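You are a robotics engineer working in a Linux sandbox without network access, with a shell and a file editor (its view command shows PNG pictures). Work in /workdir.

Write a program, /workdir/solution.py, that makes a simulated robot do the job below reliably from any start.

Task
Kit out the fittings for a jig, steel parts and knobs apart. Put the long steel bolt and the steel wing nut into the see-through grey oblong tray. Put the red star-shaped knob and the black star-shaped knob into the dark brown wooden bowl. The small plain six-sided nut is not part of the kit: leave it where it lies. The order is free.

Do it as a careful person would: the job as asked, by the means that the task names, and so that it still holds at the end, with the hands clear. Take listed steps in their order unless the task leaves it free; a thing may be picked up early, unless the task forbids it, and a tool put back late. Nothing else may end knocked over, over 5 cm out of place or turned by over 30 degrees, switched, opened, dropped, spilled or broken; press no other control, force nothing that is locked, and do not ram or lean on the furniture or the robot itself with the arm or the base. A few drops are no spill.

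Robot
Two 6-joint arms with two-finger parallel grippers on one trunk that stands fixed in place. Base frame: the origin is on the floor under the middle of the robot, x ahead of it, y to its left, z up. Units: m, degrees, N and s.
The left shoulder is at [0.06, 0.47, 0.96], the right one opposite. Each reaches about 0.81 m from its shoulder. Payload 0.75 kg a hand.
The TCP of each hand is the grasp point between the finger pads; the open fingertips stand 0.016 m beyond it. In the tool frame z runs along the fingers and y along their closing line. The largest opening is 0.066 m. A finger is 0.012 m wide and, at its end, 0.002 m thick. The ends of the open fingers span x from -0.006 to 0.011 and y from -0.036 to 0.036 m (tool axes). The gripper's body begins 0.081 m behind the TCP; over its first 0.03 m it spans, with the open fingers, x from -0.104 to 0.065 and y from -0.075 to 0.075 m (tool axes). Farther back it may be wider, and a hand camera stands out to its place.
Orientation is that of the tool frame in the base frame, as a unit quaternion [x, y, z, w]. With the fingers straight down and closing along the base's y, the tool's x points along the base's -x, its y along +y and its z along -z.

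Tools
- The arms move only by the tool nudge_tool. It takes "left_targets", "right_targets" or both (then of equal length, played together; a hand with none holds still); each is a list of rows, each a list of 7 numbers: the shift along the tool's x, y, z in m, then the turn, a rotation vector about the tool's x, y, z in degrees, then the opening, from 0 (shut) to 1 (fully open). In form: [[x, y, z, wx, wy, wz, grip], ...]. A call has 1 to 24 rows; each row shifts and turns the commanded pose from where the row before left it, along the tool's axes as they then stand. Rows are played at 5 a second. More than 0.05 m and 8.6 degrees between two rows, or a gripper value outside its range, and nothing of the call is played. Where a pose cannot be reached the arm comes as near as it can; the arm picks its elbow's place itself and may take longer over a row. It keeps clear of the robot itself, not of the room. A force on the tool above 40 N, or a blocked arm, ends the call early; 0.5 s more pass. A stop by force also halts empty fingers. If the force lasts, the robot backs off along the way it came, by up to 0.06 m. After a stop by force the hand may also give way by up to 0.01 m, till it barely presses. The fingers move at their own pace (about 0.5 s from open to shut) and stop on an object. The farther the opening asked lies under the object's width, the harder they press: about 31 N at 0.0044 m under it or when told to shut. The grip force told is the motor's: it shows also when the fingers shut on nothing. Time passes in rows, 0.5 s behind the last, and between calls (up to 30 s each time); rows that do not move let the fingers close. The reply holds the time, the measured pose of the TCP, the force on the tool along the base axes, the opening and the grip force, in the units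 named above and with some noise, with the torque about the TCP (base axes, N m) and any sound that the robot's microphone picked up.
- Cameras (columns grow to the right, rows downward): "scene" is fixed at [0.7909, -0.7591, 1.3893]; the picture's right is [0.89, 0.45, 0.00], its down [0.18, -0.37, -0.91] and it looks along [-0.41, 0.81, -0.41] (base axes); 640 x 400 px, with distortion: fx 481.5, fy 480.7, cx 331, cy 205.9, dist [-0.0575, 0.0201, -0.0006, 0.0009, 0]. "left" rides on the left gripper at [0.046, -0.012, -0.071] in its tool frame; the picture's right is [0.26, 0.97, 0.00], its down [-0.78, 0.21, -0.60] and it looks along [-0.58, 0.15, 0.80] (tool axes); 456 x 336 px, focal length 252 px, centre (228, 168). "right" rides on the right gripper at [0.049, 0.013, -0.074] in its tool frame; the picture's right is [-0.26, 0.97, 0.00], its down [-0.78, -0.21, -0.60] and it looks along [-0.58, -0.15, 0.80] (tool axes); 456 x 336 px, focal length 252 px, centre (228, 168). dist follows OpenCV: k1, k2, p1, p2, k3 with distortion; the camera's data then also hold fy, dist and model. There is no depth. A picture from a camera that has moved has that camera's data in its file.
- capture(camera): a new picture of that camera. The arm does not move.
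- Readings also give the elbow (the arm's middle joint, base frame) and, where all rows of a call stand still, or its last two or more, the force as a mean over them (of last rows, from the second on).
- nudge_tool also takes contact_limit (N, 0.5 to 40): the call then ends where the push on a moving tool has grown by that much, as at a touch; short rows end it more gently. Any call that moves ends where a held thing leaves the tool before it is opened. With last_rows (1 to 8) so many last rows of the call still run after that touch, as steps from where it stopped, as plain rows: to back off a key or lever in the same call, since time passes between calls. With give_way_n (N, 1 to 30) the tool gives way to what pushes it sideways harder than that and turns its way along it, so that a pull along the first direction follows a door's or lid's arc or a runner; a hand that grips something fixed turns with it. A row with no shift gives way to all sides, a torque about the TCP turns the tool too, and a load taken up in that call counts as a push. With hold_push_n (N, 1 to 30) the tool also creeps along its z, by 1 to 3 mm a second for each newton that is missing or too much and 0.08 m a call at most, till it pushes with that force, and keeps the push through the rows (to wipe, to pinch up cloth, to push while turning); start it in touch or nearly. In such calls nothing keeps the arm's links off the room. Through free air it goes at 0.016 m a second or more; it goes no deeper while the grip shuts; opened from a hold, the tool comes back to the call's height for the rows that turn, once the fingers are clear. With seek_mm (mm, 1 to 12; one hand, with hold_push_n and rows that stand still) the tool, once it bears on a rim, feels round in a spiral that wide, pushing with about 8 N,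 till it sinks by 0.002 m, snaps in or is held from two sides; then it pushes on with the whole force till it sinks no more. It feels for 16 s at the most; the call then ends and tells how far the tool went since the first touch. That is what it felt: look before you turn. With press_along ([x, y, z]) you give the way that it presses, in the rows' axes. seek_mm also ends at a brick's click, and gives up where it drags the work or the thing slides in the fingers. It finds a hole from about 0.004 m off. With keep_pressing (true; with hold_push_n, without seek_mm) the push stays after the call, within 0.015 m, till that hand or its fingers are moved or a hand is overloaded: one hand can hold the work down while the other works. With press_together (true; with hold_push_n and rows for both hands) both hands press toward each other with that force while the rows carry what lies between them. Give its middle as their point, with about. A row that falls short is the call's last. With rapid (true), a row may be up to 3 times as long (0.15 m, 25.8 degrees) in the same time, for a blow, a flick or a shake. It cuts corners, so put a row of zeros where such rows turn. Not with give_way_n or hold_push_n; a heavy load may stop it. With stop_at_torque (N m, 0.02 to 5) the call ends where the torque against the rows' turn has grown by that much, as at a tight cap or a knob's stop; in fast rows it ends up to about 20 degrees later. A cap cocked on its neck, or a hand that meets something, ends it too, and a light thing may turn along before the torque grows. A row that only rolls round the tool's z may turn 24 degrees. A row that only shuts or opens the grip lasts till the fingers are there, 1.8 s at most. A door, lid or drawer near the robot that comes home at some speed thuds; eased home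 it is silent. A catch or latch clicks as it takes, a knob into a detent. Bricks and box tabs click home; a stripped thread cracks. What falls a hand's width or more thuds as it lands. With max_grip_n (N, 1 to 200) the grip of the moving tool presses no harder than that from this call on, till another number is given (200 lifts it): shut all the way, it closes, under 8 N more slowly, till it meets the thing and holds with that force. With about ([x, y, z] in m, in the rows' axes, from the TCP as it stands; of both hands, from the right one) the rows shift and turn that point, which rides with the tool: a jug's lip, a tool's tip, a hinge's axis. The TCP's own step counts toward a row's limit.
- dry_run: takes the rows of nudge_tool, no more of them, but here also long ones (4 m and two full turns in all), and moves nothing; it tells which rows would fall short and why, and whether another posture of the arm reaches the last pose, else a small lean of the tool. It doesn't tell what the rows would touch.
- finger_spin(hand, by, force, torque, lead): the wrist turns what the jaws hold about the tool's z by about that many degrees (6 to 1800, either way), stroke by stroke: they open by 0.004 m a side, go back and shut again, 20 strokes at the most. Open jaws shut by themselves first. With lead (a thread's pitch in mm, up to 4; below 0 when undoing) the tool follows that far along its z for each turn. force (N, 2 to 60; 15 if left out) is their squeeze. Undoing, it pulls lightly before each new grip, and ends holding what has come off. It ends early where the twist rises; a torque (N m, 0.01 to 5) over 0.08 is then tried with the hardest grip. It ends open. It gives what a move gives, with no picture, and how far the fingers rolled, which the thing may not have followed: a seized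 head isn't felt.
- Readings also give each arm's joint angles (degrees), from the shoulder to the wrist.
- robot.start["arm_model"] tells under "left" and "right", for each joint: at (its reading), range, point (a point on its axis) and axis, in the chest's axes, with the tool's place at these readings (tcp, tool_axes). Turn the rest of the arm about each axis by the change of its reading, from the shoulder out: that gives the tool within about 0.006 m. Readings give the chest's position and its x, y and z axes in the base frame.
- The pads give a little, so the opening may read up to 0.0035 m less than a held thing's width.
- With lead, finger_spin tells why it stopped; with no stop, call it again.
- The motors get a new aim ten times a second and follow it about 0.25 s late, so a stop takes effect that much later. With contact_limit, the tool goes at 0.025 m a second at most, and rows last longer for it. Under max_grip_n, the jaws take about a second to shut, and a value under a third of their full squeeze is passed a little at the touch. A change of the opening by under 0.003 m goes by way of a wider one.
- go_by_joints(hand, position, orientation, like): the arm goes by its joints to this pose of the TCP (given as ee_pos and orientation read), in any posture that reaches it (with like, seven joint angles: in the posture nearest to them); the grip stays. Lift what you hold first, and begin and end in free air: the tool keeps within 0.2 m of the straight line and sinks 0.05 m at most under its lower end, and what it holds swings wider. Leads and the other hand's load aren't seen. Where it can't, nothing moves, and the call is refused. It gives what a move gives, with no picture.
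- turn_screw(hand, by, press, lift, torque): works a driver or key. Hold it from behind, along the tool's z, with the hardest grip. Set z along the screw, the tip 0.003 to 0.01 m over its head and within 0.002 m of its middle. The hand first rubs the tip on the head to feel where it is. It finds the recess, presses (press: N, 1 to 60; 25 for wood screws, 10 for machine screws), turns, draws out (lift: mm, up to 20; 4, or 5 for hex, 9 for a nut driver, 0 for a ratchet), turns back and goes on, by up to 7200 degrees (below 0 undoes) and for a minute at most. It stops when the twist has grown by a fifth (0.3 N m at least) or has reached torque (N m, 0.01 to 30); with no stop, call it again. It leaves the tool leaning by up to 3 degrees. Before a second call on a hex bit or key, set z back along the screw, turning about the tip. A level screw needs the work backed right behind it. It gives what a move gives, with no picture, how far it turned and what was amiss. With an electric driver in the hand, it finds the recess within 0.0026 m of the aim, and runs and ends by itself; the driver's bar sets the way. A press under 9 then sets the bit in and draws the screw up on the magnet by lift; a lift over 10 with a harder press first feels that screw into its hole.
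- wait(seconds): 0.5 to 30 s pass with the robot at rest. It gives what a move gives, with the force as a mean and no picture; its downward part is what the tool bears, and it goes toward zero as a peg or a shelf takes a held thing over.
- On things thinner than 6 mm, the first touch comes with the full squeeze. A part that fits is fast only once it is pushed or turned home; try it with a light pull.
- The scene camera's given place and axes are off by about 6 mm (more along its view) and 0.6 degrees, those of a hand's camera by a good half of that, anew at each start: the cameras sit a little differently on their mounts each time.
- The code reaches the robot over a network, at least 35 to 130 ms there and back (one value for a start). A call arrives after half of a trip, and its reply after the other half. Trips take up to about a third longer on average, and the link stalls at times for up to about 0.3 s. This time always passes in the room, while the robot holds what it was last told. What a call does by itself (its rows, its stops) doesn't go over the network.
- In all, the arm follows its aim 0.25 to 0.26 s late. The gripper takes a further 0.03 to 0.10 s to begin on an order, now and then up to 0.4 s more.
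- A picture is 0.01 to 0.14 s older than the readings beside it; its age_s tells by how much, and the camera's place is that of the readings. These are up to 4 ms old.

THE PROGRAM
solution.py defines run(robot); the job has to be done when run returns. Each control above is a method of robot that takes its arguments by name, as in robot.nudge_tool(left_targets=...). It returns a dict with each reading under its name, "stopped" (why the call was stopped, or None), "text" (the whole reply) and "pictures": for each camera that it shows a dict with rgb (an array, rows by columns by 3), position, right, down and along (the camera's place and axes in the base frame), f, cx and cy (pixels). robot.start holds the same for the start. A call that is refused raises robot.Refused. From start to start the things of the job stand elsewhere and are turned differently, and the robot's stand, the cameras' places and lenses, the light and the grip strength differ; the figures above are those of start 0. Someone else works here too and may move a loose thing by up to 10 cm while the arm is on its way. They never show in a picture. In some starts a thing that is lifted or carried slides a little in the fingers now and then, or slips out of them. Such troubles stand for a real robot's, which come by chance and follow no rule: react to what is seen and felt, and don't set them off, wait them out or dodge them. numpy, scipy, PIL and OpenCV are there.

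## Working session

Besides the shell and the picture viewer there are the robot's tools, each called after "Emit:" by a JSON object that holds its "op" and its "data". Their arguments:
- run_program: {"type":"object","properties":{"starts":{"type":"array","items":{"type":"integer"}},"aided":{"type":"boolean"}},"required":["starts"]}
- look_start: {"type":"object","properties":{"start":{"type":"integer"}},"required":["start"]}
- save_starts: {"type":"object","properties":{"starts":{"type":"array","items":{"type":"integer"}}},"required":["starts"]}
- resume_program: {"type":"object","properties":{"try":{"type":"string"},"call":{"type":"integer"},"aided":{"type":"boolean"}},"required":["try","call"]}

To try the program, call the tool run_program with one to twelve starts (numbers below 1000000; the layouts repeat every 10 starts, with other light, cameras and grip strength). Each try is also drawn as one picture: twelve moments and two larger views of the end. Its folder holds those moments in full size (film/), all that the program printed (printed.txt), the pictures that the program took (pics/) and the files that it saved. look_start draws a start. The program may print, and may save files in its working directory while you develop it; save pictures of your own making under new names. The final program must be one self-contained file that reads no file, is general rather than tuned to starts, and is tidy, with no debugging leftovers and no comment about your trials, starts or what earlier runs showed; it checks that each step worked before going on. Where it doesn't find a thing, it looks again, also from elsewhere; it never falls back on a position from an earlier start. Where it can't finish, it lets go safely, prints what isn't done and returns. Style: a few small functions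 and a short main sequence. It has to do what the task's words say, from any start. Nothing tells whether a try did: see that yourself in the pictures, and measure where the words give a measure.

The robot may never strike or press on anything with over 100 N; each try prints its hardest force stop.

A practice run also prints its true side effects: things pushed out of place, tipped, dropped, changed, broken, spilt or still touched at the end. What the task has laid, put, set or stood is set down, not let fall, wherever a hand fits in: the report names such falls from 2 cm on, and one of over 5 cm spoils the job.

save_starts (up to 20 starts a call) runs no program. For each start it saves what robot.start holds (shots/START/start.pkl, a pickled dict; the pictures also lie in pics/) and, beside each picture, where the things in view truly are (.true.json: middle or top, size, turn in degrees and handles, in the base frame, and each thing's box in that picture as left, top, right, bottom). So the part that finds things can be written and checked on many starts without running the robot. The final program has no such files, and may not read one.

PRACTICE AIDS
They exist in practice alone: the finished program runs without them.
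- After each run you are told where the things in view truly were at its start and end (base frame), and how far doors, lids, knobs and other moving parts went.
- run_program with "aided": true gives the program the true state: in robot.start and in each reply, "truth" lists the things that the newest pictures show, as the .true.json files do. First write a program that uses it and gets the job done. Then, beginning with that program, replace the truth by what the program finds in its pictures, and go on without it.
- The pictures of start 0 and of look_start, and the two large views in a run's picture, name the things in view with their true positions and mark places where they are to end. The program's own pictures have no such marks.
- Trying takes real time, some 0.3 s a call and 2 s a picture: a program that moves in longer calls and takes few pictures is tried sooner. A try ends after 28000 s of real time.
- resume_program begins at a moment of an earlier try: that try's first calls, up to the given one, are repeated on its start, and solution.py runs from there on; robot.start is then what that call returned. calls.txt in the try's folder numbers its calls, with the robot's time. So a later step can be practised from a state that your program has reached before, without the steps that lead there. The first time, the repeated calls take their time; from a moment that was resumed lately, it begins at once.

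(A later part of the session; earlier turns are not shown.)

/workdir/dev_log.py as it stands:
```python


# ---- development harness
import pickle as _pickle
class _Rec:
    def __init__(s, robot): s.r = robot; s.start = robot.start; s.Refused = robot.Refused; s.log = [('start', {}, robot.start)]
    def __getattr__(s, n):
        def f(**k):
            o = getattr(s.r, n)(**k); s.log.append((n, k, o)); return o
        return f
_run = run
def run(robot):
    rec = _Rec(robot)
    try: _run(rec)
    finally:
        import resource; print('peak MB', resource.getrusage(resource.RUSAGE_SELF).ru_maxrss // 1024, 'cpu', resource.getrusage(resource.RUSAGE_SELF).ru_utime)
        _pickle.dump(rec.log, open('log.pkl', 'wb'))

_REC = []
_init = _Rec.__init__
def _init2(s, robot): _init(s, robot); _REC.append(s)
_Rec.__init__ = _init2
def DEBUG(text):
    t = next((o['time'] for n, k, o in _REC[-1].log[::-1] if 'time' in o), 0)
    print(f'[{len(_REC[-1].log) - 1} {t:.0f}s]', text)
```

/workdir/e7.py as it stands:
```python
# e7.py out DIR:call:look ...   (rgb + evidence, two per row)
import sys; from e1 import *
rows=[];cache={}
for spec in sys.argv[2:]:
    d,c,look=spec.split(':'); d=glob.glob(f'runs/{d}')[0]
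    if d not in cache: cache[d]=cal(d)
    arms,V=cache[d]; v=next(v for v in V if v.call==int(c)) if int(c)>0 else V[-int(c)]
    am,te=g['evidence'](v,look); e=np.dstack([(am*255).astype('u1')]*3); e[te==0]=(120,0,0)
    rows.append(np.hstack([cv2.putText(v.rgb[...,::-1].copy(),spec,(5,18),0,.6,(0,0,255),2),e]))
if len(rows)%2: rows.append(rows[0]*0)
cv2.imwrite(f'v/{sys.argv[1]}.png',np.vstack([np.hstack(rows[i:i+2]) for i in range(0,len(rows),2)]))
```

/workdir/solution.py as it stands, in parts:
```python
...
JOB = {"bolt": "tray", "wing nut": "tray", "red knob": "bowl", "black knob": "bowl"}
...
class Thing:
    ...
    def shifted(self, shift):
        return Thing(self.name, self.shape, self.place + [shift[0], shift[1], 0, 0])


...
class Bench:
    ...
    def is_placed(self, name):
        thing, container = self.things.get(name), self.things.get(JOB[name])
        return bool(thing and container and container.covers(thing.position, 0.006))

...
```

View /workdir/runs/013_start41/film.png

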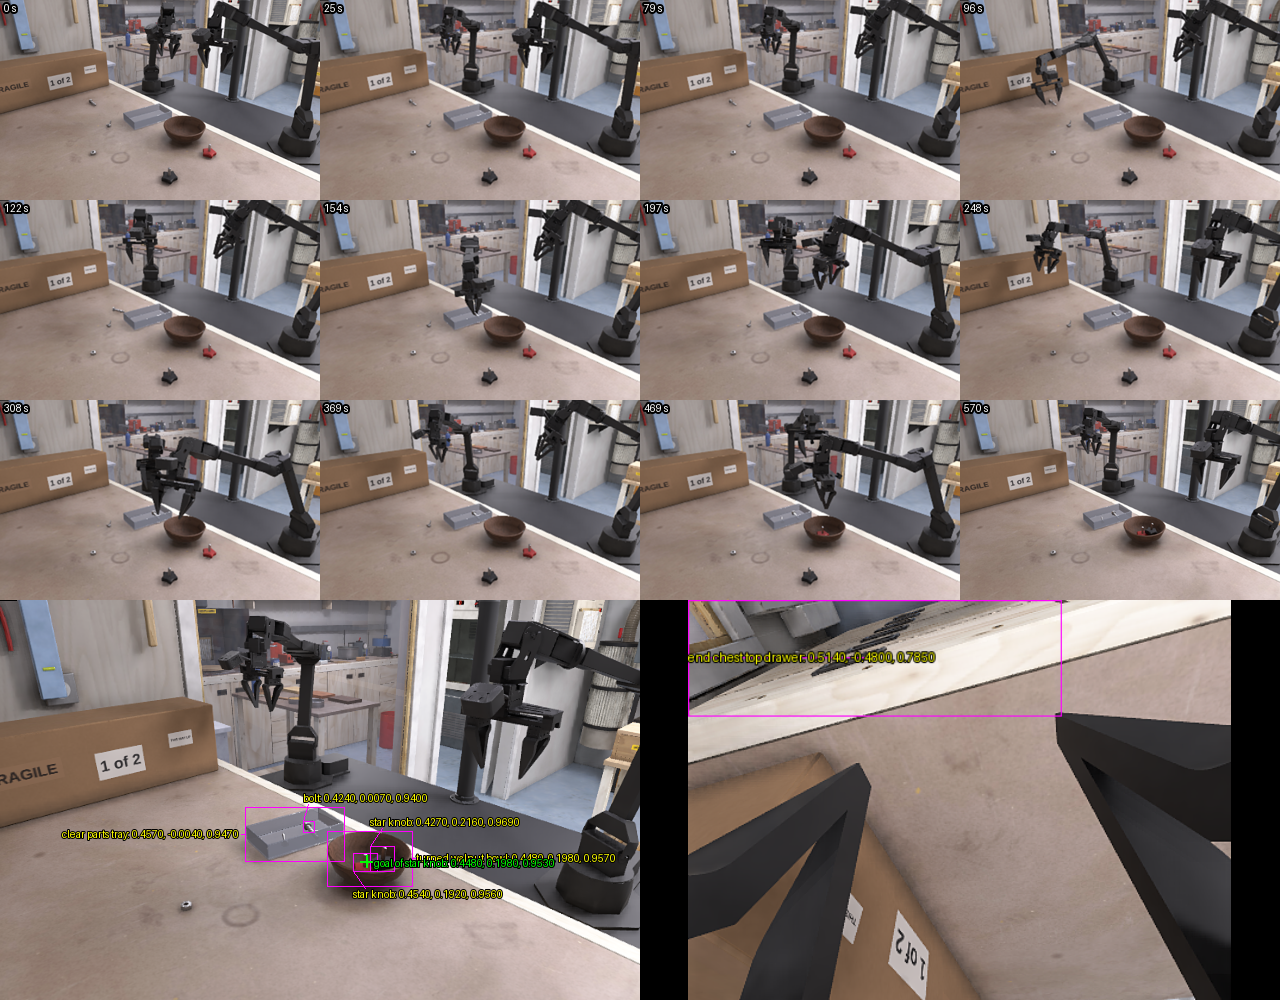

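```bash
cd /workdir; python3 e7.py a 013_start41:313:steel 013_start41:320:black; cat p6.py; cat > dev_shift.py <<'E'

# ---- development: put the belief about a container off, as if it had been moved
_lower, _transfer = lower, transfer
_S = {'n': 0}
def _off(bench, name):
    rng = np.random.default_rng(int(bench.left * 1e4) + _S['n']); a, d = rng.uniform(0, 6.28), rng.uniform(0.02, 0.09)
    shift = d * np.array([np.cos(a), np.sin(a)])
    for key in [JOB[name]] + [k for k in JOB if JOB[k] == JOB[name] and bench.is_placed(k)]:
        bench.things[key] = bench.things[key].shifted(shift)
    DEBUG(f"SHIFTED {JOB[name]} by {np.round(shift, 3)}")
def _l(bench, arm, name):
    _S['n'] += 1; _off(bench, name)
    return _lower(bench, arm, name)
lower = _l
E
cat src/*.py dev_log.py dev_shift.py > solution.py
```

```text
from p1 import *
B=mk('runs/005_start2')
for name in g['JOB']:
    try: plan(B,name)
    except g['Trouble'] as t: print('TROUBLE',name,t)
B=mk('runs/005_start2')
for name,arm in(('wing nut',B.arms[0]),('black knob',B.arms[1])):
    t0=B.things[name]; u=t0.position-arm.shoulder-arm.errors[12:]; u[2]=0; d0=np.linalg.norm(u)
    for d in (.76,.77,.78,.785,.79,.795):
        B.things[name]=t0.shifted(u/d0*(d-d0)); print(d,end='')
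        try: g['plan_grasp'](B,B.things[name],B.things[g['JOB'][name]])
        except g['Trouble'] as t: print(' TROUBLE',name,t)
```

View /workdir/v/a.png

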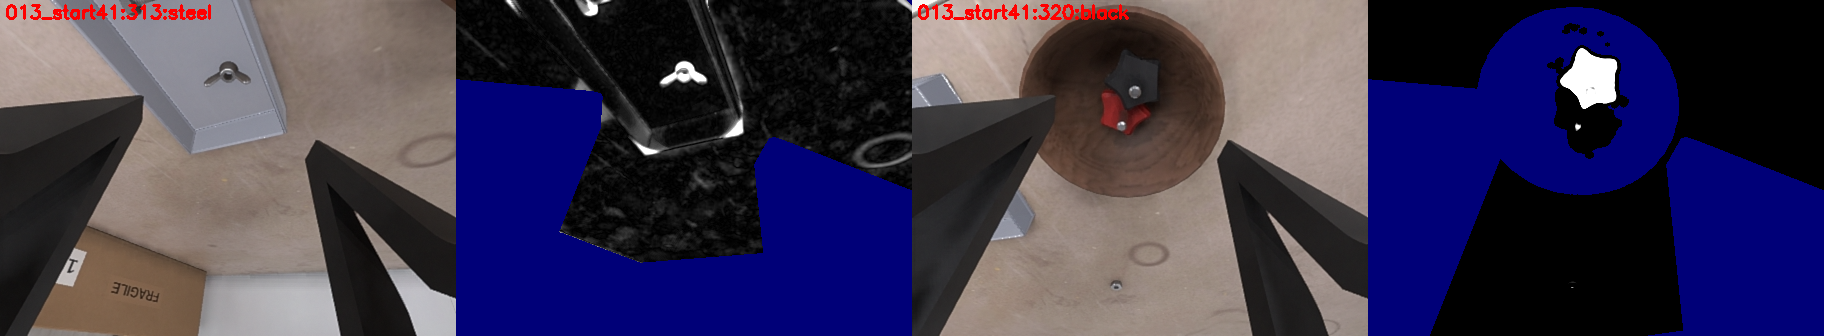

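Emit:
{"op": "run_program", "data": {"starts": [1,2,5,8], "aided": true}}

```text
start 1: the program ran to its end; ended at 306 s after 233 calls; force stops 0; side effects: none; picture: runs/014_start1/film.png
truly, at the start (base frame, m): bolt middle [0.56, -0.307, 0.939], turned 88.0 degrees; clear parts tray middle [0.456, -0.003, 0.947], turned -98.0 degrees; wing nut middle [0.61, -0.059, 0.94], turned 32.0 degrees; star knob middle [0.462, 0.32, 0.95], turned -86.0 degrees; turned walnut bowl middle [0.448, 0.198, 0.957], turned -85.0 degrees; star knob middle [0.633, 0.319, 0.95], turned 127.0 degrees; end chest top drawer middle [0.514, -0.48, 0.785], slid to 0.0 (shut 0.0, open 0.42)
truly, at the end (base frame, m): bolt middle [0.425, 0.013, 0.942], turned 72.0 degrees; clear parts tray middle [0.456, -0.003, 0.947], turned -98.0 degrees; star knob middle [0.44, 0.196, 0.956], turned -71.0 degrees; turned walnut bowl middle [0.448, 0.197, 0.957], turned -83.0 degrees; star knob middle [0.462, 0.181, 0.969], turned 101.0 degrees; end chest top drawer middle [0.514, -0.48, 0.785], slid to 0.0 (shut 0.0, open 0.42)
truly, parts that move: end chest top drawer slides from 0 (shut) to 420 (open) mm: 0 at the start, 0 to 0 on the way, 0 at the end; end chest second drawer slides from 0 (shut) to 420 (open) mm: 0 at the start, 0 to 0 on the way, 0 at the end; end chest third drawer slides from 0 (shut) to 420 (open) mm: 0 at the start, 0 to 0 on the way, 0 at the end
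0.6, -7.6] open 0.0656 
[213 279s]    go right err [0.1 2.  2. ] turn 0.3 D 0.495 F [0.8, -0.8, 3.7] open 0.0656 
[214 281s]    go left err [-2.  -1.2 -1.4] turn 0.5 D 0.575 F [-3.6, 5.5, -8.2] open 0.0657 
[215 281s]   follow tray [1.3 1.3 0.7 0. ] 0.94/0.9
[215 281s]   inside bolt 0 [0.425 0.006 1.271 0.002] 0.46/1.0 [array([-2.,  3.,  0.])]
[215 281s]   way right [ 0.29 -0.17  1.22] gap 0.109
[216 284s]    go right err [-0.2  3.3 -1.6] turn 0.3 D 0.512 F [-6.9, -7.3, -9.5] open 0.0656 
[217 285s]    go left err [-2.2  2.1 16.1] turn 1.5 D 0.576 F [-16.7, 17.1, -10.4] open 0.0657 
[218 286s]    go left err [ 0.8 -0.   0. ] turn 0.6 D 0.576 F [3.6, -4.1, 8.2] open 0.0657 
[219 287s]    go left err [-1.3 -0.  -4.3] turn 0.6 D 0.576 F [-14.7, 16.7, -10.1] open 0.0657 
[220 287s]   follow tray [-3.9  2.6 -2.9  0. ] 0.93/0.5
[220 287s]   inside wing nut 0 [0.48  0.006 1.247 0.002] 0.74/1.0 [array([-1.,  0.,  0.])]
[220 287s]   way right [ 0.28 -0.04  1.21] gap 0.053
[221 290s]    go right err [-0.8 -0.6  1.7] turn 0.3 D 0.550 F [-6.2, -14.1, -12.1] open 0.0656 
[222 292s]    go left err [ 2.8  0.6 -0.6] turn 0.9 D 0.561 F [16.0, -11.5, 5.6] open 0.0657 
[223 293s]    go left err [0.7 0.5 1.8] turn 0.5 D 0.561 F [21.1, -14.3, 11.0] open 0.0657 
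[224 293s]   follow bowl [-0.9  0.   0.   0. ] 0.84/0.9
[224 293s]   inside red knob 0 [0.437 0.201 0.    0.01 ] 0.79/0.9 [array([-6.,  7.,  0.])]
[224 293s]   way right [ 0.3  -0.05  1.21] gap 0.165
[225 294s]    go right err [-1.3 -1.7  2.9] turn 0.5 D 0.548 F [7.1, 16.3, 14.4] open 0.0656 
[226 296s]    go left err [-0.4 -2.7  2. ] turn 0.2 D 0.584 F [-20.6, 16.4, -14.9] open 0.0657 
[227 296s]   follow bowl [ 0.5 -0.5  0.   0. ] 0.76/0.6
[227 296s]   inside black knob 0 [0.466 0.178 0.    0.01 ] 0.81/1.0 [array([-1.,  0.,  0.])]
[228 299s]    go right err [ 2.2 -7.6 -1.8] turn 1.2 D 0.473 F [10.9, 6.3, 7.6] open 0.0656 
[229 300s]    go right err [ 4.9  1.6 -3.1] turn 0.6 D 0.473 F [-8.3, -5.2, -10.9] open 0.0656 
[230 301s]    go right err [-2.4 -1.8  2.3] turn 0.5 D 0.473 F [11.3, 4.6, 7.5] open 0.0656 
[231 304s]    go left err [-1.1  0.1 12.9] turn 2.3 D 0.477 F [11.2, -6.2, 9.5] open 0.0657 
[232 305s]    go left err [ 4.  -2.1 -2.7] turn 0.5 D 0.477 F [2.3, -0.1, 8.5] open 0.0657 
[233 306s]    go left err [-2.1  1.8  2.9] turn 0.6 D 0.477 F [10.5, -5.8, 7.9] open 0.0657 
The bolt is in the tray.
The wing nut is in the tray.
The red knob is in the bowl.
The black knob is in the bowl.
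peak MB 524 cpu 38.168103

start 2: the program ran to its end; ended at 329 s after 257 calls; force stops 0; side effects: none; picture: runs/014_start2/film.png
truly, at the start (base frame, m): bolt middle [0.69, -0.302, 0.939], turned -125.0 degrees; clear parts tray middle [0.507, -0.135, 0.947], turned 134.0 degrees; wing nut middle [0.762, -0.178, 0.94], turned 154.0 degrees; star knob middle [0.557, 0.244, 0.95], turned -26.0 degrees; turned walnut bowl middle [0.695, 0.103, 0.957], turned -14.0 degrees; star knob middle [0.793, 0.255, 0.95], turned 40.0 degrees
truly, at the end (base frame, m): bolt middle [0.477, -0.161, 0.942], turned -143.0 degrees; clear parts tray middle [0.506, -0.136, 0.947], turned 134.0 degrees; wing nut middle [0.546, -0.116, 0.943], turned -164.0 degrees; star knob middle [0.691, 0.102, 0.956], turned -36.0 degrees; turned walnut bowl middle [0.695, 0.103, 0.957], turned -14.0 degrees; star knob middle [0.695, 0.129, 0.97], turned 20.0 degrees
truly, parts that move: end chest top drawer slides from 0 (shut) to 420 (open) mm: 0 at the start, 0 to 0 on the way, 0 at the end; end chest second drawer slides from 0 (shut) to 420 (open) mm: 0 at the start, 0 to 0 on the way, 0 at the end
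38 302s]    go left err [1.3 0.8 1.5] turn 0.5 D 0.547 F [0.6, -0.3, -8.1] open 0.0659 
[239 304s]    go right err [-3.2  0.1  6.3] turn 1.0 D 0.568 F [-21.1, -15.2, -13.7] open 0.0659 
[240 304s]    go right err [ 0.4  1.6 -1.2] turn 0.2 D 0.568 F [-0.3, -0.6, 3.6] open 0.0659 
[241 304s]   follow tray [2.6 2.6 1.4 0. ] 0.95/1.0
[241 304s]   inside bolt 0 [ 4.840e-01 -1.680e-01  3.802e+00  2.000e-03] 0.49/1.0 [array([-3.,  1.,  0.])]
[241 304s]   inside bolt 0 [ 0.556 -0.115  0.983  0.002] 0.23/1.0 [array([74., 58.,  0.])]
[241 304s]   way left [0.35 0.08 1.2 ] gap 0.161
[242 306s]    go left err [ 2.9 -2.3 -2. ] turn 0.5 D 0.550 F [-10.6, 13.1, -13.2] open 0.0659 
[243 308s]    go right err [ 0.7  0.9 -5.6] turn 0.4 D 0.578 F [-21.8, -15.8, -10.5] open 0.0659 
[244 308s]   follow tray [-2.6 -2.6 -2.1  0. ] 0.94/0.3
[244 308s]   inside wing nut 0 [ 0.549 -0.128  0.298  0.002] 0.52/1.0 [array([0., 0., 0.])]
[244 308s]   way right [ 0.45 -0.1   1.18] gap 0.087
[245 310s]    go right err [ 1.6  3.7 -2.3] turn 1.1 D 0.551 F [16.9, 16.9, 14.7] open 0.0659 
[246 311s]    go right err [ 0.   1.8 -0.2] turn 0.4 D 0.551 F [8.7, 10.0, 2.2] open 0.0659 
[247 314s]    go left err [ 5.8 -0.6 -9.3] turn 1.8 D 0.565 F [-19.9, 11.7, -5.4] open 0.0659 
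[248 315s]    go left err [ 0.5  0.9 -1. ] turn 0.3 D 0.565 F [23.6, -13.9, 5.7] open 0.0659 
[249 315s]   follow bowl [-0.9  0.9  0.   0. ] 0.82/1.0
[249 315s]   inside red knob 0 [0.687 0.073 0.    0.01 ] 0.76/0.4 [array([ -3., -16.,   0.])]
[249 315s]   way right [ 0.47 -0.08  1.18] gap 0.145
[250 317s]    go right err [ 2.2 -2.2  0.4] turn 0.5 D 0.573 F [-18.6, -16.7, -17.2] open 0.0659 
[251 319s]    go left err [-0.7 -0.8  1.9] turn 0.5 D 0.579 F [-24.5, 12.3, -8.3] open 0.0659 
[252 319s]   follow bowl [ 1.4 -0.5  0.   0. ] 0.79/1.0
[252 319s]   inside black knob 0 [0.716 0.104 0.    0.01 ] 0.84/1.0 [array([0., 1., 0.])]
[253 322s]    go right err [-10.3   2.1  16.9] turn 1.9 D 0.474 F [11.3, 7.2, 10.2] open 0.0659 
[254 324s]    go right err [ 3.   0.4 -3.1] turn 0.9 D 0.474 F [-0.7, 1.3, 8.0] open 0.0659 
[255 325s]    go right err [-1.6  0.4  3. ] turn 0.9 D 0.474 F [11.3, 6.3, 11.9] open 0.0659 
[256 328s]    go left err [ 1.5 -3.   4.7] turn 3.5 D 0.481 F [10.5, -6.4, 8.1] open 0.0659 
[257 329s]    go left err [1.4 0.7 0.8] turn 0.4 D 0.481 F [10.7, -5.0, 9.7] open 0.0659 
The bolt is in the tray.
The wing nut is in the tray.
The red knob is in the bowl.
The black knob is in the bowl.
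peak MB 491 cpu 34.922266

start 5: the program ran to its end; ended at 306 s after 236 calls; force stops 0; side effects: none; picture: runs/014_start5/film.png
truly, at the start (base frame, m): bolt middle [0.474, -0.334, 0.939], turned -48.0 degrees; clear parts tray middle [0.519, -0.082, 0.948], turned 93.0 degrees; wing nut middle [0.544, -0.295, 0.94], turned 58.0 degrees; star knob middle [0.553, 0.294, 0.95], turned -166.0 degrees; turned walnut bowl middle [0.488, 0.073, 0.957], turned -99.0 degrees; star knob middle [0.631, 0.296, 0.95], turned 116.0 degrees
truly, at the end (base frame, m): bolt middle [0.473, -0.087, 0.942], turned 21.0 degrees; clear parts tray middle [0.519, -0.082, 0.948], turned 93.0 degrees; wing nut middle [0.536, -0.078, 0.943], turned 39.0 degrees; star knob middle [0.492, 0.067, 0.956], turned 169.0 degrees; turned walnut bowl middle [0.488, 0.073, 0.957], turned -99.0 degrees; star knob middle [0.481, 0.098, 0.968], turned 72.0 degrees
truly, parts that move: end chest top drawer slides from 0 (shut) to 420 (open) mm: 0 at the start, 0 to 0 on the way, 0 at the end; end chest second drawer slides from 0 (shut) to 420 (open) mm: 0 at the start, 0 to 0 on the way, 0 at the end
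3, -3.4] open 0.066 
[216 279s]    go left err [ 0.1 -1.9 -0.9] turn 0.3 D 0.547 F [-8.4, 9.8, -10.1] open 0.066 
[217 281s]    go right err [ 0.6  5.1 -6.6] turn 0.6 D 0.581 F [-17.8, -16.1, -10.2] open 0.0657 
[218 282s]    go right err [ 0.4  1.1 -0.4] turn 0.2 D 0.581 F [22.0, 21.0, 10.5] open 0.0657 
[219 282s]   follow tray [-1.9  0.  -1.1  0. ] 0.92/0.9
[219 282s]   inside bolt 0 [ 0.471 -0.092  0.374  0.002] 0.66/1.0 [array([-1., -2.,  0.])]
[219 282s]   way left [0.35 0.1  1.22] gap 0.097
[220 284s]    go left err [ 1.7 -1.9 -1.7] turn 0.6 D 0.569 F [-13.8, 15.4, -19.0] open 0.066 
[221 286s]    go right err [-0.2 -1.1  0.4] turn 0.5 D 0.571 F [23.5, 19.4, 10.4] open 0.0657 
[222 286s]   follow tray [1.3 1.9 2.1 0. ] 0.94/0.5
[222 286s]   inside wing nut 0 [ 0.54  -0.081  0.648  0.002] 0.68/1.0 [array([-1., -0.,  0.])]
[222 286s]   way right [ 0.31 -0.12  1.23] gap 0.114
[223 289s]    go right err [-5.1  0.5 -0.4] turn 0.8 D 0.551 F [0.1, -0.4, -9.5] open 0.0657 
[224 290s]    go right err [ 0.3  2.1 -3. ] turn 0.3 D 0.551 F [-9.7, -11.9, -15.2] open 0.0657 
[225 292s]    go left err [ 3.3 -2.4 -5.1] turn 0.7 D 0.581 F [-20.7, 19.5, -13.4] open 0.066 
[226 293s]    go left err [ 0.3 -0.5 -2.8] turn 0.4 D 0.581 F [20.4, -19.1, 7.9] open 0.066 
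[227 293s]   follow bowl [-0.9  0.   0.   0. ] 0.84/0.9
[227 293s]   inside red knob 0 [0.486 0.05  0.    0.01 ] 0.68/0.5 [array([ -9., -14.,   0.])]
[227 293s]   way right [ 0.31 -0.1   1.23] gap 0.118
[228 295s]    go right err [ 0.9  2.  -3.2] turn 0.5 D 0.561 F [-8.9, -15.5, -17.9] open 0.0657 
[229 296s]    go left err [ 0.2 -1.7  2.2] turn 0.6 D 0.565 F [21.2, -21.3, 11.0] open 0.066 
[230 297s]    go left err [-1.6  1.2  0.6] turn 0.4 D 0.565 F [7.8, -7.8, 3.1] open 0.066 
[231 297s]   follow bowl [0. 0. 0. 0.] 0.82/0.9
[231 297s]   inside black knob 0 [0.491 0.088 0.    0.01 ] 0.88/1.0 [array([-1.,  0.,  0.])]
[232 300s]    go right err [ 0.7 -8.9  7.5] turn 1.6 D 0.478 F [11.4, 5.6, 8.8] open 0.0657 
[233 301s]    go right err [ 4.8  2.2 -5.1] turn 0.6 D 0.478 F [0.1, -1.1, 3.8] open 0.0657 
[234 302s]    go right err [-1.3 -1.2  1.9] turn 0.2 D 0.478 F [0.3, -0.6, -9.2] open 0.0657 
[235 305s]    go left err [-3.4  0.5  7.2] turn 1.8 D 0.474 F [10.9, -8.1, 8.8] open 0.066 
[236 306s]    go left err [1.  0.8 0.8] turn 0.2 D 0.474 F [11.1, -4.6, 10.6] open 0.066 
The bolt is in the tray.
The wing nut is in the tray.
The red knob is in the bowl.
The black knob is in the bowl.
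peak MB 547 cpu 37.415235

start 8: the program ran to its end; ended at 276 s after 220 calls; force stops 0; side effects: none; picture: runs/014_start8/film.png
truly, at the start (base frame, m): bolt middle [0.485, -0.358, 0.939], turned -124.0 degrees; clear parts tray middle [0.403, -0.12, 0.948], turned -120.0 degrees; wing nut middle [0.424, -0.275, 0.94], turned -156.0 degrees; star knob middle [0.368, 0.223, 0.95], turned -146.0 degrees; turned walnut bowl middle [0.533, 0.088, 0.957], turned 84.0 degrees; star knob middle [0.622, 0.282, 0.95], turned 10.0 degrees; spare bar lamp middle [0.527, 0.767, 0.941], turned -172.0 degrees
truly, at the end (base frame, m): bolt middle [0.353, -0.1, 0.942], turned -129.0 degrees; clear parts tray middle [0.403, -0.12, 0.948], turned -120.0 degrees; wing nut middle [0.441, -0.132, 0.943], turned -138.0 degrees; star knob middle [0.528, 0.095, 0.956], turned -149.0 degrees; turned walnut bowl middle [0.533, 0.088, 0.957], turned 83.0 degrees; star knob middle [0.519, 0.069, 0.969], turned -21.0 degrees
truly, parts that move: end chest top drawer slides from 0 (shut) to 420 (open) mm: 0 at the start, 0 to 0 on the way, 0 at the end; end chest second drawer slides from 0 (shut) to 420 (open) mm: 0 at the start, 0 to 0 on the way, 0 at the end
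n 0.0656 
[200 251s]    go right err [-0.9  4.8 -0.7] turn 1.2 D 0.554 F [-11.9, -16.5, -10.2] open 0.0657 
[201 252s]    go right err [ 1.9  0.4 -2. ] turn 0.4 D 0.554 F [14.7, 20.6, 9.2] open 0.0657 
[202 252s]   follow tray [ 0.6  0.  -0.4  0. ] 0.95/0.9
[202 252s]   inside bolt 0 [ 3.53e-01 -9.50e-02  4.04e+00  2.00e-03] 0.56/1.0 [array([-3.,  6.,  0.])]
[202 252s]   way left [0.28 0.08 1.22] gap 0.062
[203 254s]    go left err [ 0.2 -0.8  2.8] turn 0.6 D 0.558 F [-9.4, 15.2, -18.9] open 0.0656 
[204 255s]    go left err [ 1.8 -1.5  2.7] turn 0.6 D 0.558 F [10.3, -15.3, 14.5] open 0.0656 
[205 256s]    go right err [ 0.8 -2.1 -0.1] turn 0.5 D 0.584 F [-18.6, -16.4, -12.6] open 0.0657 
[206 256s]   follow tray [-0.6 -0.6  0.   0. ] 0.97/0.6
[206 256s]   inside wing nut 0 [ 0.437 -0.132  0.722  0.002] 0.54/1.0 [array([0., 0., 0.])]
[206 256s]   way right [ 0.34 -0.09  1.23] gap 0.061
[207 259s]    go right err [ 2.2  5.4 -4. ] turn 0.9 D 0.574 F [7.6, 9.5, 6.3] open 0.0657 
[208 260s]    go right err [-0.1  0.6 -3.5] turn 0.5 D 0.574 F [11.7, 18.5, 17.2] open 0.0657 
[209 262s]    go left err [-0.  -9.8 -6.6] turn 1.1 D 0.585 F [-23.7, 19.5, -16.3] open 0.0656 
[210 263s]    go left err [ 3.5 -1.8 -0.7] turn 0.3 D 0.585 F [26.4, -22.6, 13.3] open 0.0656 
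[211 263s]   follow bowl [0.5 0.5 0.  0. ] 0.79/1.0
[211 263s]   inside red knob 0 [0.521 0.103 0.    0.01 ] 0.84/0.8 [array([-0., 11.,  0.])]
[211 263s]   way right [ 0.33 -0.12  1.23] gap 0.132
[212 265s]    go right err [ 0.2  1.1 -2.2] turn 0.3 D 0.562 F [10.0, 16.5, 15.8] open 0.0657 
[213 266s]    go left err [1.4 1.9 0.4] turn 0.9 D 0.570 F [23.6, -19.8, 11.6] open 0.0656 
[214 267s]    go left err [0.4 1.  0.7] turn 0.1 D 0.570 F [23.2, -21.3, 11.7] open 0.0656 
[215 267s]   follow bowl [-0.5  0.   0.   0. ] 0.79/1.0
[215 267s]   inside black knob 0 [0.521 0.065 0.    0.01 ] 0.84/1.0 [array([ 0., -1.,  0.])]
[216 270s]    go right err [-4.1  0.1  6.4] turn 1.0 D 0.476 F [11.2, 6.9, 8.4] open 0.0657 
[217 271s]    go right err [0.7 0.3 0.2] turn 0.2 D 0.476 F [9.8, 6.4, 9.6] open 0.0657 
[218 274s]    go left err [-3.9  6.1  5.7] turn 1.5 D 0.477 F [11.0, -6.7, 9.3] open 0.0656 
[219 275s]    go left err [ 3.2 -0.9 -4.4] turn 0.7 D 0.477 F [2.4, 0.3, 8.1] open 0.0656 
[220 276s]    go left err [ 0.6 -0.7 -1.9] turn 0.2 D 0.477 F [-0.3, -0.7, -9.9] open 0.0656 
The bolt is in the tray.
The wing nut is in the tray.
The red knob is in the bowl.
The black knob is in the bowl.
peak MB 528 cpu 33.72194
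```

```bash
cd /workdir; for s in 1 2 5 8; do echo == $s; grep -v "    go \|   way " runs/014_start$s/printed.txt | grep -A6 SHIFTED | grep -v "^--\|inside\|grasp" | cut -c1-130; done
```

```text
== 1
[49 73s] SHIFTED tray by [0.061 0.025]
[49 73s]  release cost 10.4 tilt 32 load [-0.036  0.005  0.018] bottom 0.006 D 0.567 back 0.000 wide -0.005
[55 84s]   follow tray [-58.6 -28.3  -2.1   0. ] 0.95/0.9
[55 84s]   cand tray 0 [ 0.46  -0.006  2.968  0.   ] 0.96/0.9
[55 84s]  release cost 6.0 tilt 20 load [-0.035  0.006  0.012] bottom 0.004 D 0.559 back 0.000 wide 0.003
[61 91s]   follow tray [0.  0.  0.7 0. ] 0.95/0.9
[65 95s]   follow tray [-0.6 -1.3  1.4  0. ] 0.96/0.7
[89 123s] SHIFTED tray by [0.058 0.031]
[89 123s]  release cost 8.4 tilt 40 load [0.002 0.012 0.015] bottom 0.007 D 0.572 back 0.003 wide -0.003
[95 132s]   follow tray [-57.3 -30.9  -2.1   0. ] 0.96/0.9
[95 132s]   cand tray 0 [ 0.461 -0.006 -0.169  0.   ] 0.96/0.9
[95 132s]  release cost 6.4 tilt 40 load [0.02  0.009 0.012] bottom 0.004 D 0.532 back 0.000 wide -0.001
[102 140s]   follow tray [0.  0.  1.4 0. ] 0.95/0.9
[105 143s]   follow tray [-0.6  0.   0.   0. ] 0.94/0.8
[145 190s] SHIFTED bowl by [-0.047 -0.034]
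[145 190s]  release cost 14.7 tilt 28 load [ 0.016 -0.015  0.025] bottom 0.008 D 0.429 back 0.000 wide 0.021
[151 199s]   follow bowl [49.3 32.4  0.   0. ] 0.84/0.9
[151 199s]   cand bowl 0 [0.452 0.196 0.    0.   ] 0.84/0.9
[151 199s]  release cost 14.9 tilt 4 load [-0.022  0.004  0.025] bottom 0.008 D 0.499 back 0.000 wide 0.017
[155 205s]   follow bowl [-1.8 -1.8  0.   0. ] 0.87/1.0
[159 209s]   follow bowl [-1.4  0.   0.   0. ] 0.84/0.7
[187 243s] SHIFTED bowl by [-0.025  0.064]
[187 243s]  release cost 21.5 tilt 12 load [ 0.02  -0.021  0.036] bottom 0.019 D 0.471 back 0.000 wide 0.014
[194 255s]   follow bowl [ 26.  -67.5   0.    0. ] 0.82/1.0
[194 255s]   cand bowl 0 [0.45  0.193 0.    0.   ] 0.83/1.0
[194 255s]  release cost 21.5 tilt 12 load [ 0.02  -0.021  0.036] bottom 0.019 D 0.524 back 0.000 wide 0.014
[198 261s]   follow bowl [-1.8 -0.5  0.   0. ] 0.78/1.0
[202 265s]   follow bowl [5.9 0.9 0.  0. ] 0.70/0.8
== 2
[48 70s] SHIFTED tray by [-0.07  -0.009]
[48 70s]  release cost 6.1 tilt 36 load [-0.026 -0.025  0.012] bottom 0.004 D 0.371 back 0.000 wide 0.002
[54 81s]   follow tray [72.1 10.3 -2.9  0. ] 0.93/1.0
[54 81s]   cand tray 0 [ 0.506 -0.148  0.697  0.   ] 0.93/1.0
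[54 81s]  release cost 6.1 tilt 36 load [-0.028 -0.023  0.012] bottom 0.004 D 0.426 back 0.000 wide 0.002
[60 89s]   follow tray [5.1 0.  2.9 0. ] 0.94/1.0
[63 92s]   follow tray [ 2.6 -1.3  2.5  0. ] 0.95/0.8
[91 122s] SHIFTED tray by [0.035 0.007]
[91 122s]  release cost 9.6 tilt 52 load [0.031 0.046 0.013] bottom 0.004 D 0.499 back 0.000 wide -0.019
[99 133s]   follow tray [-32.2  -7.7  -1.4   0. ] 0.93/1.0
[99 133s]   cand tray 0 [ 0.511 -0.146  0.724  0.   ] 0.93/1.0
[99 133s]  release cost 10.2 tilt 40 load [0.035 0.015 0.014] bottom 0.004 D 0.492 back 0.000 wide -0.006
[106 142s]   follow tray [ 0.  -1.3  1.1  0. ] 0.95/0.9
[110 146s]   follow tray [-2.6 -3.2  0.4  0. ] 0.94/0.5
[135 175s] SHIFTED bowl by [-0.024 -0.024]
[135 175s]  release cost 20.0 tilt 56 load [-0.019  0.012  0.039] bottom 0.022 D 0.567 back 0.000 wide -0.001
[140 184s]   follow bowl [25.1 24.6  0.   0. ] 0.85/0.9
[140 184s]   cand bowl 0 [0.702 0.088 0.    0.   ] 0.85/0.9
[140 184s]  release cost 21.2 tilt 56 load [-0.019  0.012  0.039] bottom 0.022 D 0.575 back 0.006 wide -0.001
[144 189s]   follow bowl [-2.7 -2.7  0.   0. ] 0.87/1.0
[149 195s]   follow bowl [-1.8 -1.4  0.   0. ] 0.85/0.8
[172 219s] SHIFTED bowl by [0.07  0.034]
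black knob: there is no way into the bowl
[184 236s]   cand black knob 0 [0.802 0.237 0.    0.   ] 0.84/1.0
[189 242s]   follow bowl [-69.3 -35.6   0.    0. ] 0.88/1.0
[189 242s]   cand bowl 0 [0.699 0.086 0.    0.   ] 0.87/1.0
black knob: the bowl is not where it was
[209 263s] SHIFTED bowl by [0.052 0.013]
[209 263s]  release cost 36.9 tilt 60 load [-0.022  0.028  0.057] bottom 0.041 D 0.600 back 0.026 wide 0.012
[217 274s]   follow bowl [-51.1 -13.2   0.    0. ] 0.86/1.0
[217 274s]   cand bowl 0 [0.699 0.085 0.    0.   ] 0.85/1.0
[217 274s]  release cost 26.7 tilt 60 load [-0.008  0.035  0.047] bottom 0.030 D 0.568 back 0.000 wide 0.000
[220 279s]   follow bowl [0.5 0.  0.  0. ] 0.83/1.0
[226 286s]   follow bowl [0.9 1.8 0.  0. ] 0.79/0.8
== 5
[69 96s] SHIFTED tray by [-0.048  0.014]
[69 96s]  release cost 5.9 tilt 16 load [-0.001  0.012  0.012] bottom 0.004 D 0.555 back 0.000 wide 0.003
[75 106s]   follow tray [ 48.9 -15.4  -2.5   0. ] 0.97/0.8
[75 106s]   cand tray 0 [ 0.519 -0.087  0.023  0.   ] 0.96/0.8
[75 106s]  release cost 6.0 tilt 16 load [-0.036 -0.001  0.012] bottom 0.004 D 0.550 back 0.000 wide 0.003
[80 112s]   follow tray [0. 0. 0. 0.] 0.95/0.9
[86 118s]   follow tray [-0.6 -1.3  1.4  0. ] 0.98/0.5
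[111 147s] SHIFTED tray by [ 0.019 -0.087]
[111 147s]  release cost 6.5 tilt 20 load [0.018 0.    0.013] bottom 0.004 D 0.547 back 0.000 wide 0.003
[118 156s]   follow tray [-19.3  88.8  -0.7   0. ] 0.95/0.9
[118 156s]   cand tray 0 [ 0.52  -0.085  0.012  0.   ] 0.95/0.9
[118 156s]  release cost 7.8 tilt 24 load [0.018 0.    0.014] bottom 0.005 D 0.562 back 0.000 wide -0.006
[124 163s]   follow tray [0.  0.  1.4 0. ] 0.95/0.9
[127 166s]   follow tray [ 0.6 -2.6  1.4  0. ] 0.96/0.7
[150 194s] SHIFTED bowl by [-0.041 -0.009]
[150 194s]  release cost 14.7 tilt 12 load [-0.022  0.004  0.026] bottom 0.012 D 0.552 back 0.000 wide 0.015
[157 206s]   follow bowl [39.2  7.3  0.   0. ] 0.81/0.9
[157 206s]   cand bowl 0 [0.489 0.067 0.    0.   ] 0.79/1.0
[157 206s]  release cost 14.9 tilt 24 load [ 0.016 -0.015  0.025] bottom 0.009 D 0.561 back 0.003 wide 0.024
[162 212s]   follow bowl [0.9 0.  0.  0. ] 0.87/1.0
[166 216s]   follow bowl [4.6 2.7 0.  0. ] 0.82/0.6
[192 245s] SHIFTED bowl by [ 0.033 -0.028]
[192 245s]  release cost 21.6 tilt 36 load [-0.022  0.018  0.035] bottom 0.018 D 0.511 back 0.000 wide -0.002
[198 256s]   follow bowl [-30.6  25.1   0.    0. ] 0.75/1.0
[198 256s]   cand bowl 0 [0.492 0.069 0.    0.   ] 0.75/1.0
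[198 256s]  release cost 21.6 tilt 36 load [-0.01   0.027  0.035] bottom 0.017 D 0.486 back 0.000 wide -0.002
[203 262s]   follow bowl [-0.5 -0.5  0.   0. ] 0.76/1.0
[206 265s]   follow bowl [-0.9 -0.5  0.   0. ] 0.69/0.9
== 8
[48 68s] SHIFTED tray by [-0.051 -0.002]
[48 68s]  release cost 6.0 tilt 12 load [ 0.031 -0.019  0.012] bottom 0.004 D 0.460 back 0.000 wide 0.004
[54 78s]   follow tray [33.5 10.3  2.9  0. ] 0.63/0.9
[54 78s]   cand tray 0 [ 0.384 -0.115 -0.512  0.   ] 0.72/0.9
[54 78s]  release cost 6.0 tilt 12 load [-0.031  0.018  0.012] bottom 0.004 D 0.476 back 0.000 wide 0.004
[60 84s]   follow tray [0. 0. 0. 0.] 0.70/0.8
[63 87s]   follow tray [-12.9   5.8   0.    0. ] 0.63/0.4
[88 115s] SHIFTED tray by [0.058 0.036]
[88 115s]  release cost 6.3 tilt 8 load [-0.006 -0.01   0.013] bottom 0.004 D 0.549 back 0.000 wide 0.000
[94 124s]   follow tray [-56.  -41.2   0.7   0. ] 0.79/0.9
[94 124s]   cand tray 0 [ 0.4   -0.124  2.618  0.   ] 0.80/0.9
[94 124s]  release cost 6.3 tilt 8 load [ 0.037 -0.008  0.013] bottom 0.004 D 0.516 back 0.000 wide 0.005
[99 129s]   follow tray [0.  1.3 0.  0. ] 0.80/1.0
[103 133s]   follow tray [-1.3  1.3  0.   0. ] 0.78/0.8
[134 168s] SHIFTED bowl by [0.037 0.061]
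[134 168s]  release cost 15.1 tilt 32 load [ 0.01  -0.02   0.025] bottom 0.009 D 0.550 back 0.000 wide 0.018
[140 178s]   follow bowl [-40.1 -65.2   0.    0. ] 0.91/1.0
[140 178s]   cand bowl 0 [0.526 0.084 0.    0.   ] 0.91/1.0
[140 178s]  release cost 14.9 tilt 20 load [-0.006  0.021  0.026] bottom 0.013 D 0.561 back 0.003 wide 0.002
[145 185s]   follow bowl [0.9 1.8 0.  0. ] 0.88/1.0
[149 189s]   follow bowl [1.4 2.7 0.  0. ] 0.84/0.8
[173 215s] SHIFTED bowl by [0.023 0.069]
[173 215s]  release cost 22.6 tilt 20 load [-0.022 -0.018  0.039] bottom 0.026 D 0.554 back 0.000 wide -0.002
[180 225s]   follow bowl [-25.1 -73.    0.    0. ] 0.81/1.0
[180 225s]   cand bowl 0 [0.526 0.084 0.    0.   ] 0.81/1.0
[180 225s]  release cost 23.2 tilt 24 load [-0.022 -0.018  0.04 ] bottom 0.026 D 0.563 back 0.000 wide -0.002
[184 231s]   follow bowl [0.5 2.3 0.  0. ] 0.74/0.9
[187 234s]   follow bowl [0.9 2.7 0.  0. ] 0.80/0.6
```

```bash
cd /workdir; cat > final.sh <<'E'
cat src/*.py | grep -v '^ *DEBUG(' > solution.py
E
sh final.sh; awk 'length>120{print FILENAME":"FNR": "$0}' solution.py; grep -n "DEBUG" solution.py; python3 -m pyflakes solution.py 2>&1 | head; python3 - <<'E'
import ast,re
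src=open('/workdir/solution.py').read(); t=ast.parse(src)
for n in ast.walk(t):
    if isinstance(n,ast.FunctionDef):
        c=len(re.findall(r'\b'+n.name+r'\b',src))
        if c<2 or n.end_lineno-n.lineno>19: print(n.name,c,n.end_lineno-n.lineno+1)
for n in t.body:
    if isinstance(n,ast.Assign):
        for m in ast.walk(n.targets[0]):
            if isinstance(m,ast.Name) and len(re.findall(r'\b'+m.id+r'\b',src))<2: print('unused',m.id)
E
wc solution.py
```

```text
solution.py:459: STAR, STUD = [rings((19, 0), (20, 4), (20, 10), (18, 14), (10, 14))], [rings((4, 20), (4, 30), (4, 40)), rings((23, 2), (23, 12))]
solution.py:575:     share = cv2.fillConvexPoly(np.zeros_like(telling), cv2.convexHull(view.project(np.vstack(parts)).astype(np.int32)), 1)
solution.py:754:         shift, (score, seen) = np.linalg.norm(thing.points() - before.points(), axis=1).max(), contrast(thing, views[-1])
solution.py:820:     suited = next((tilt for tilt in range(10, 46, 2) if arm.reaches(hand_pose(over, arm.bearing(over), tilt), 0.58)), 46)
python3.13: No module named pyflakes
evidence 8 27
run 1 9
  989  5677 48763 solution.py
```

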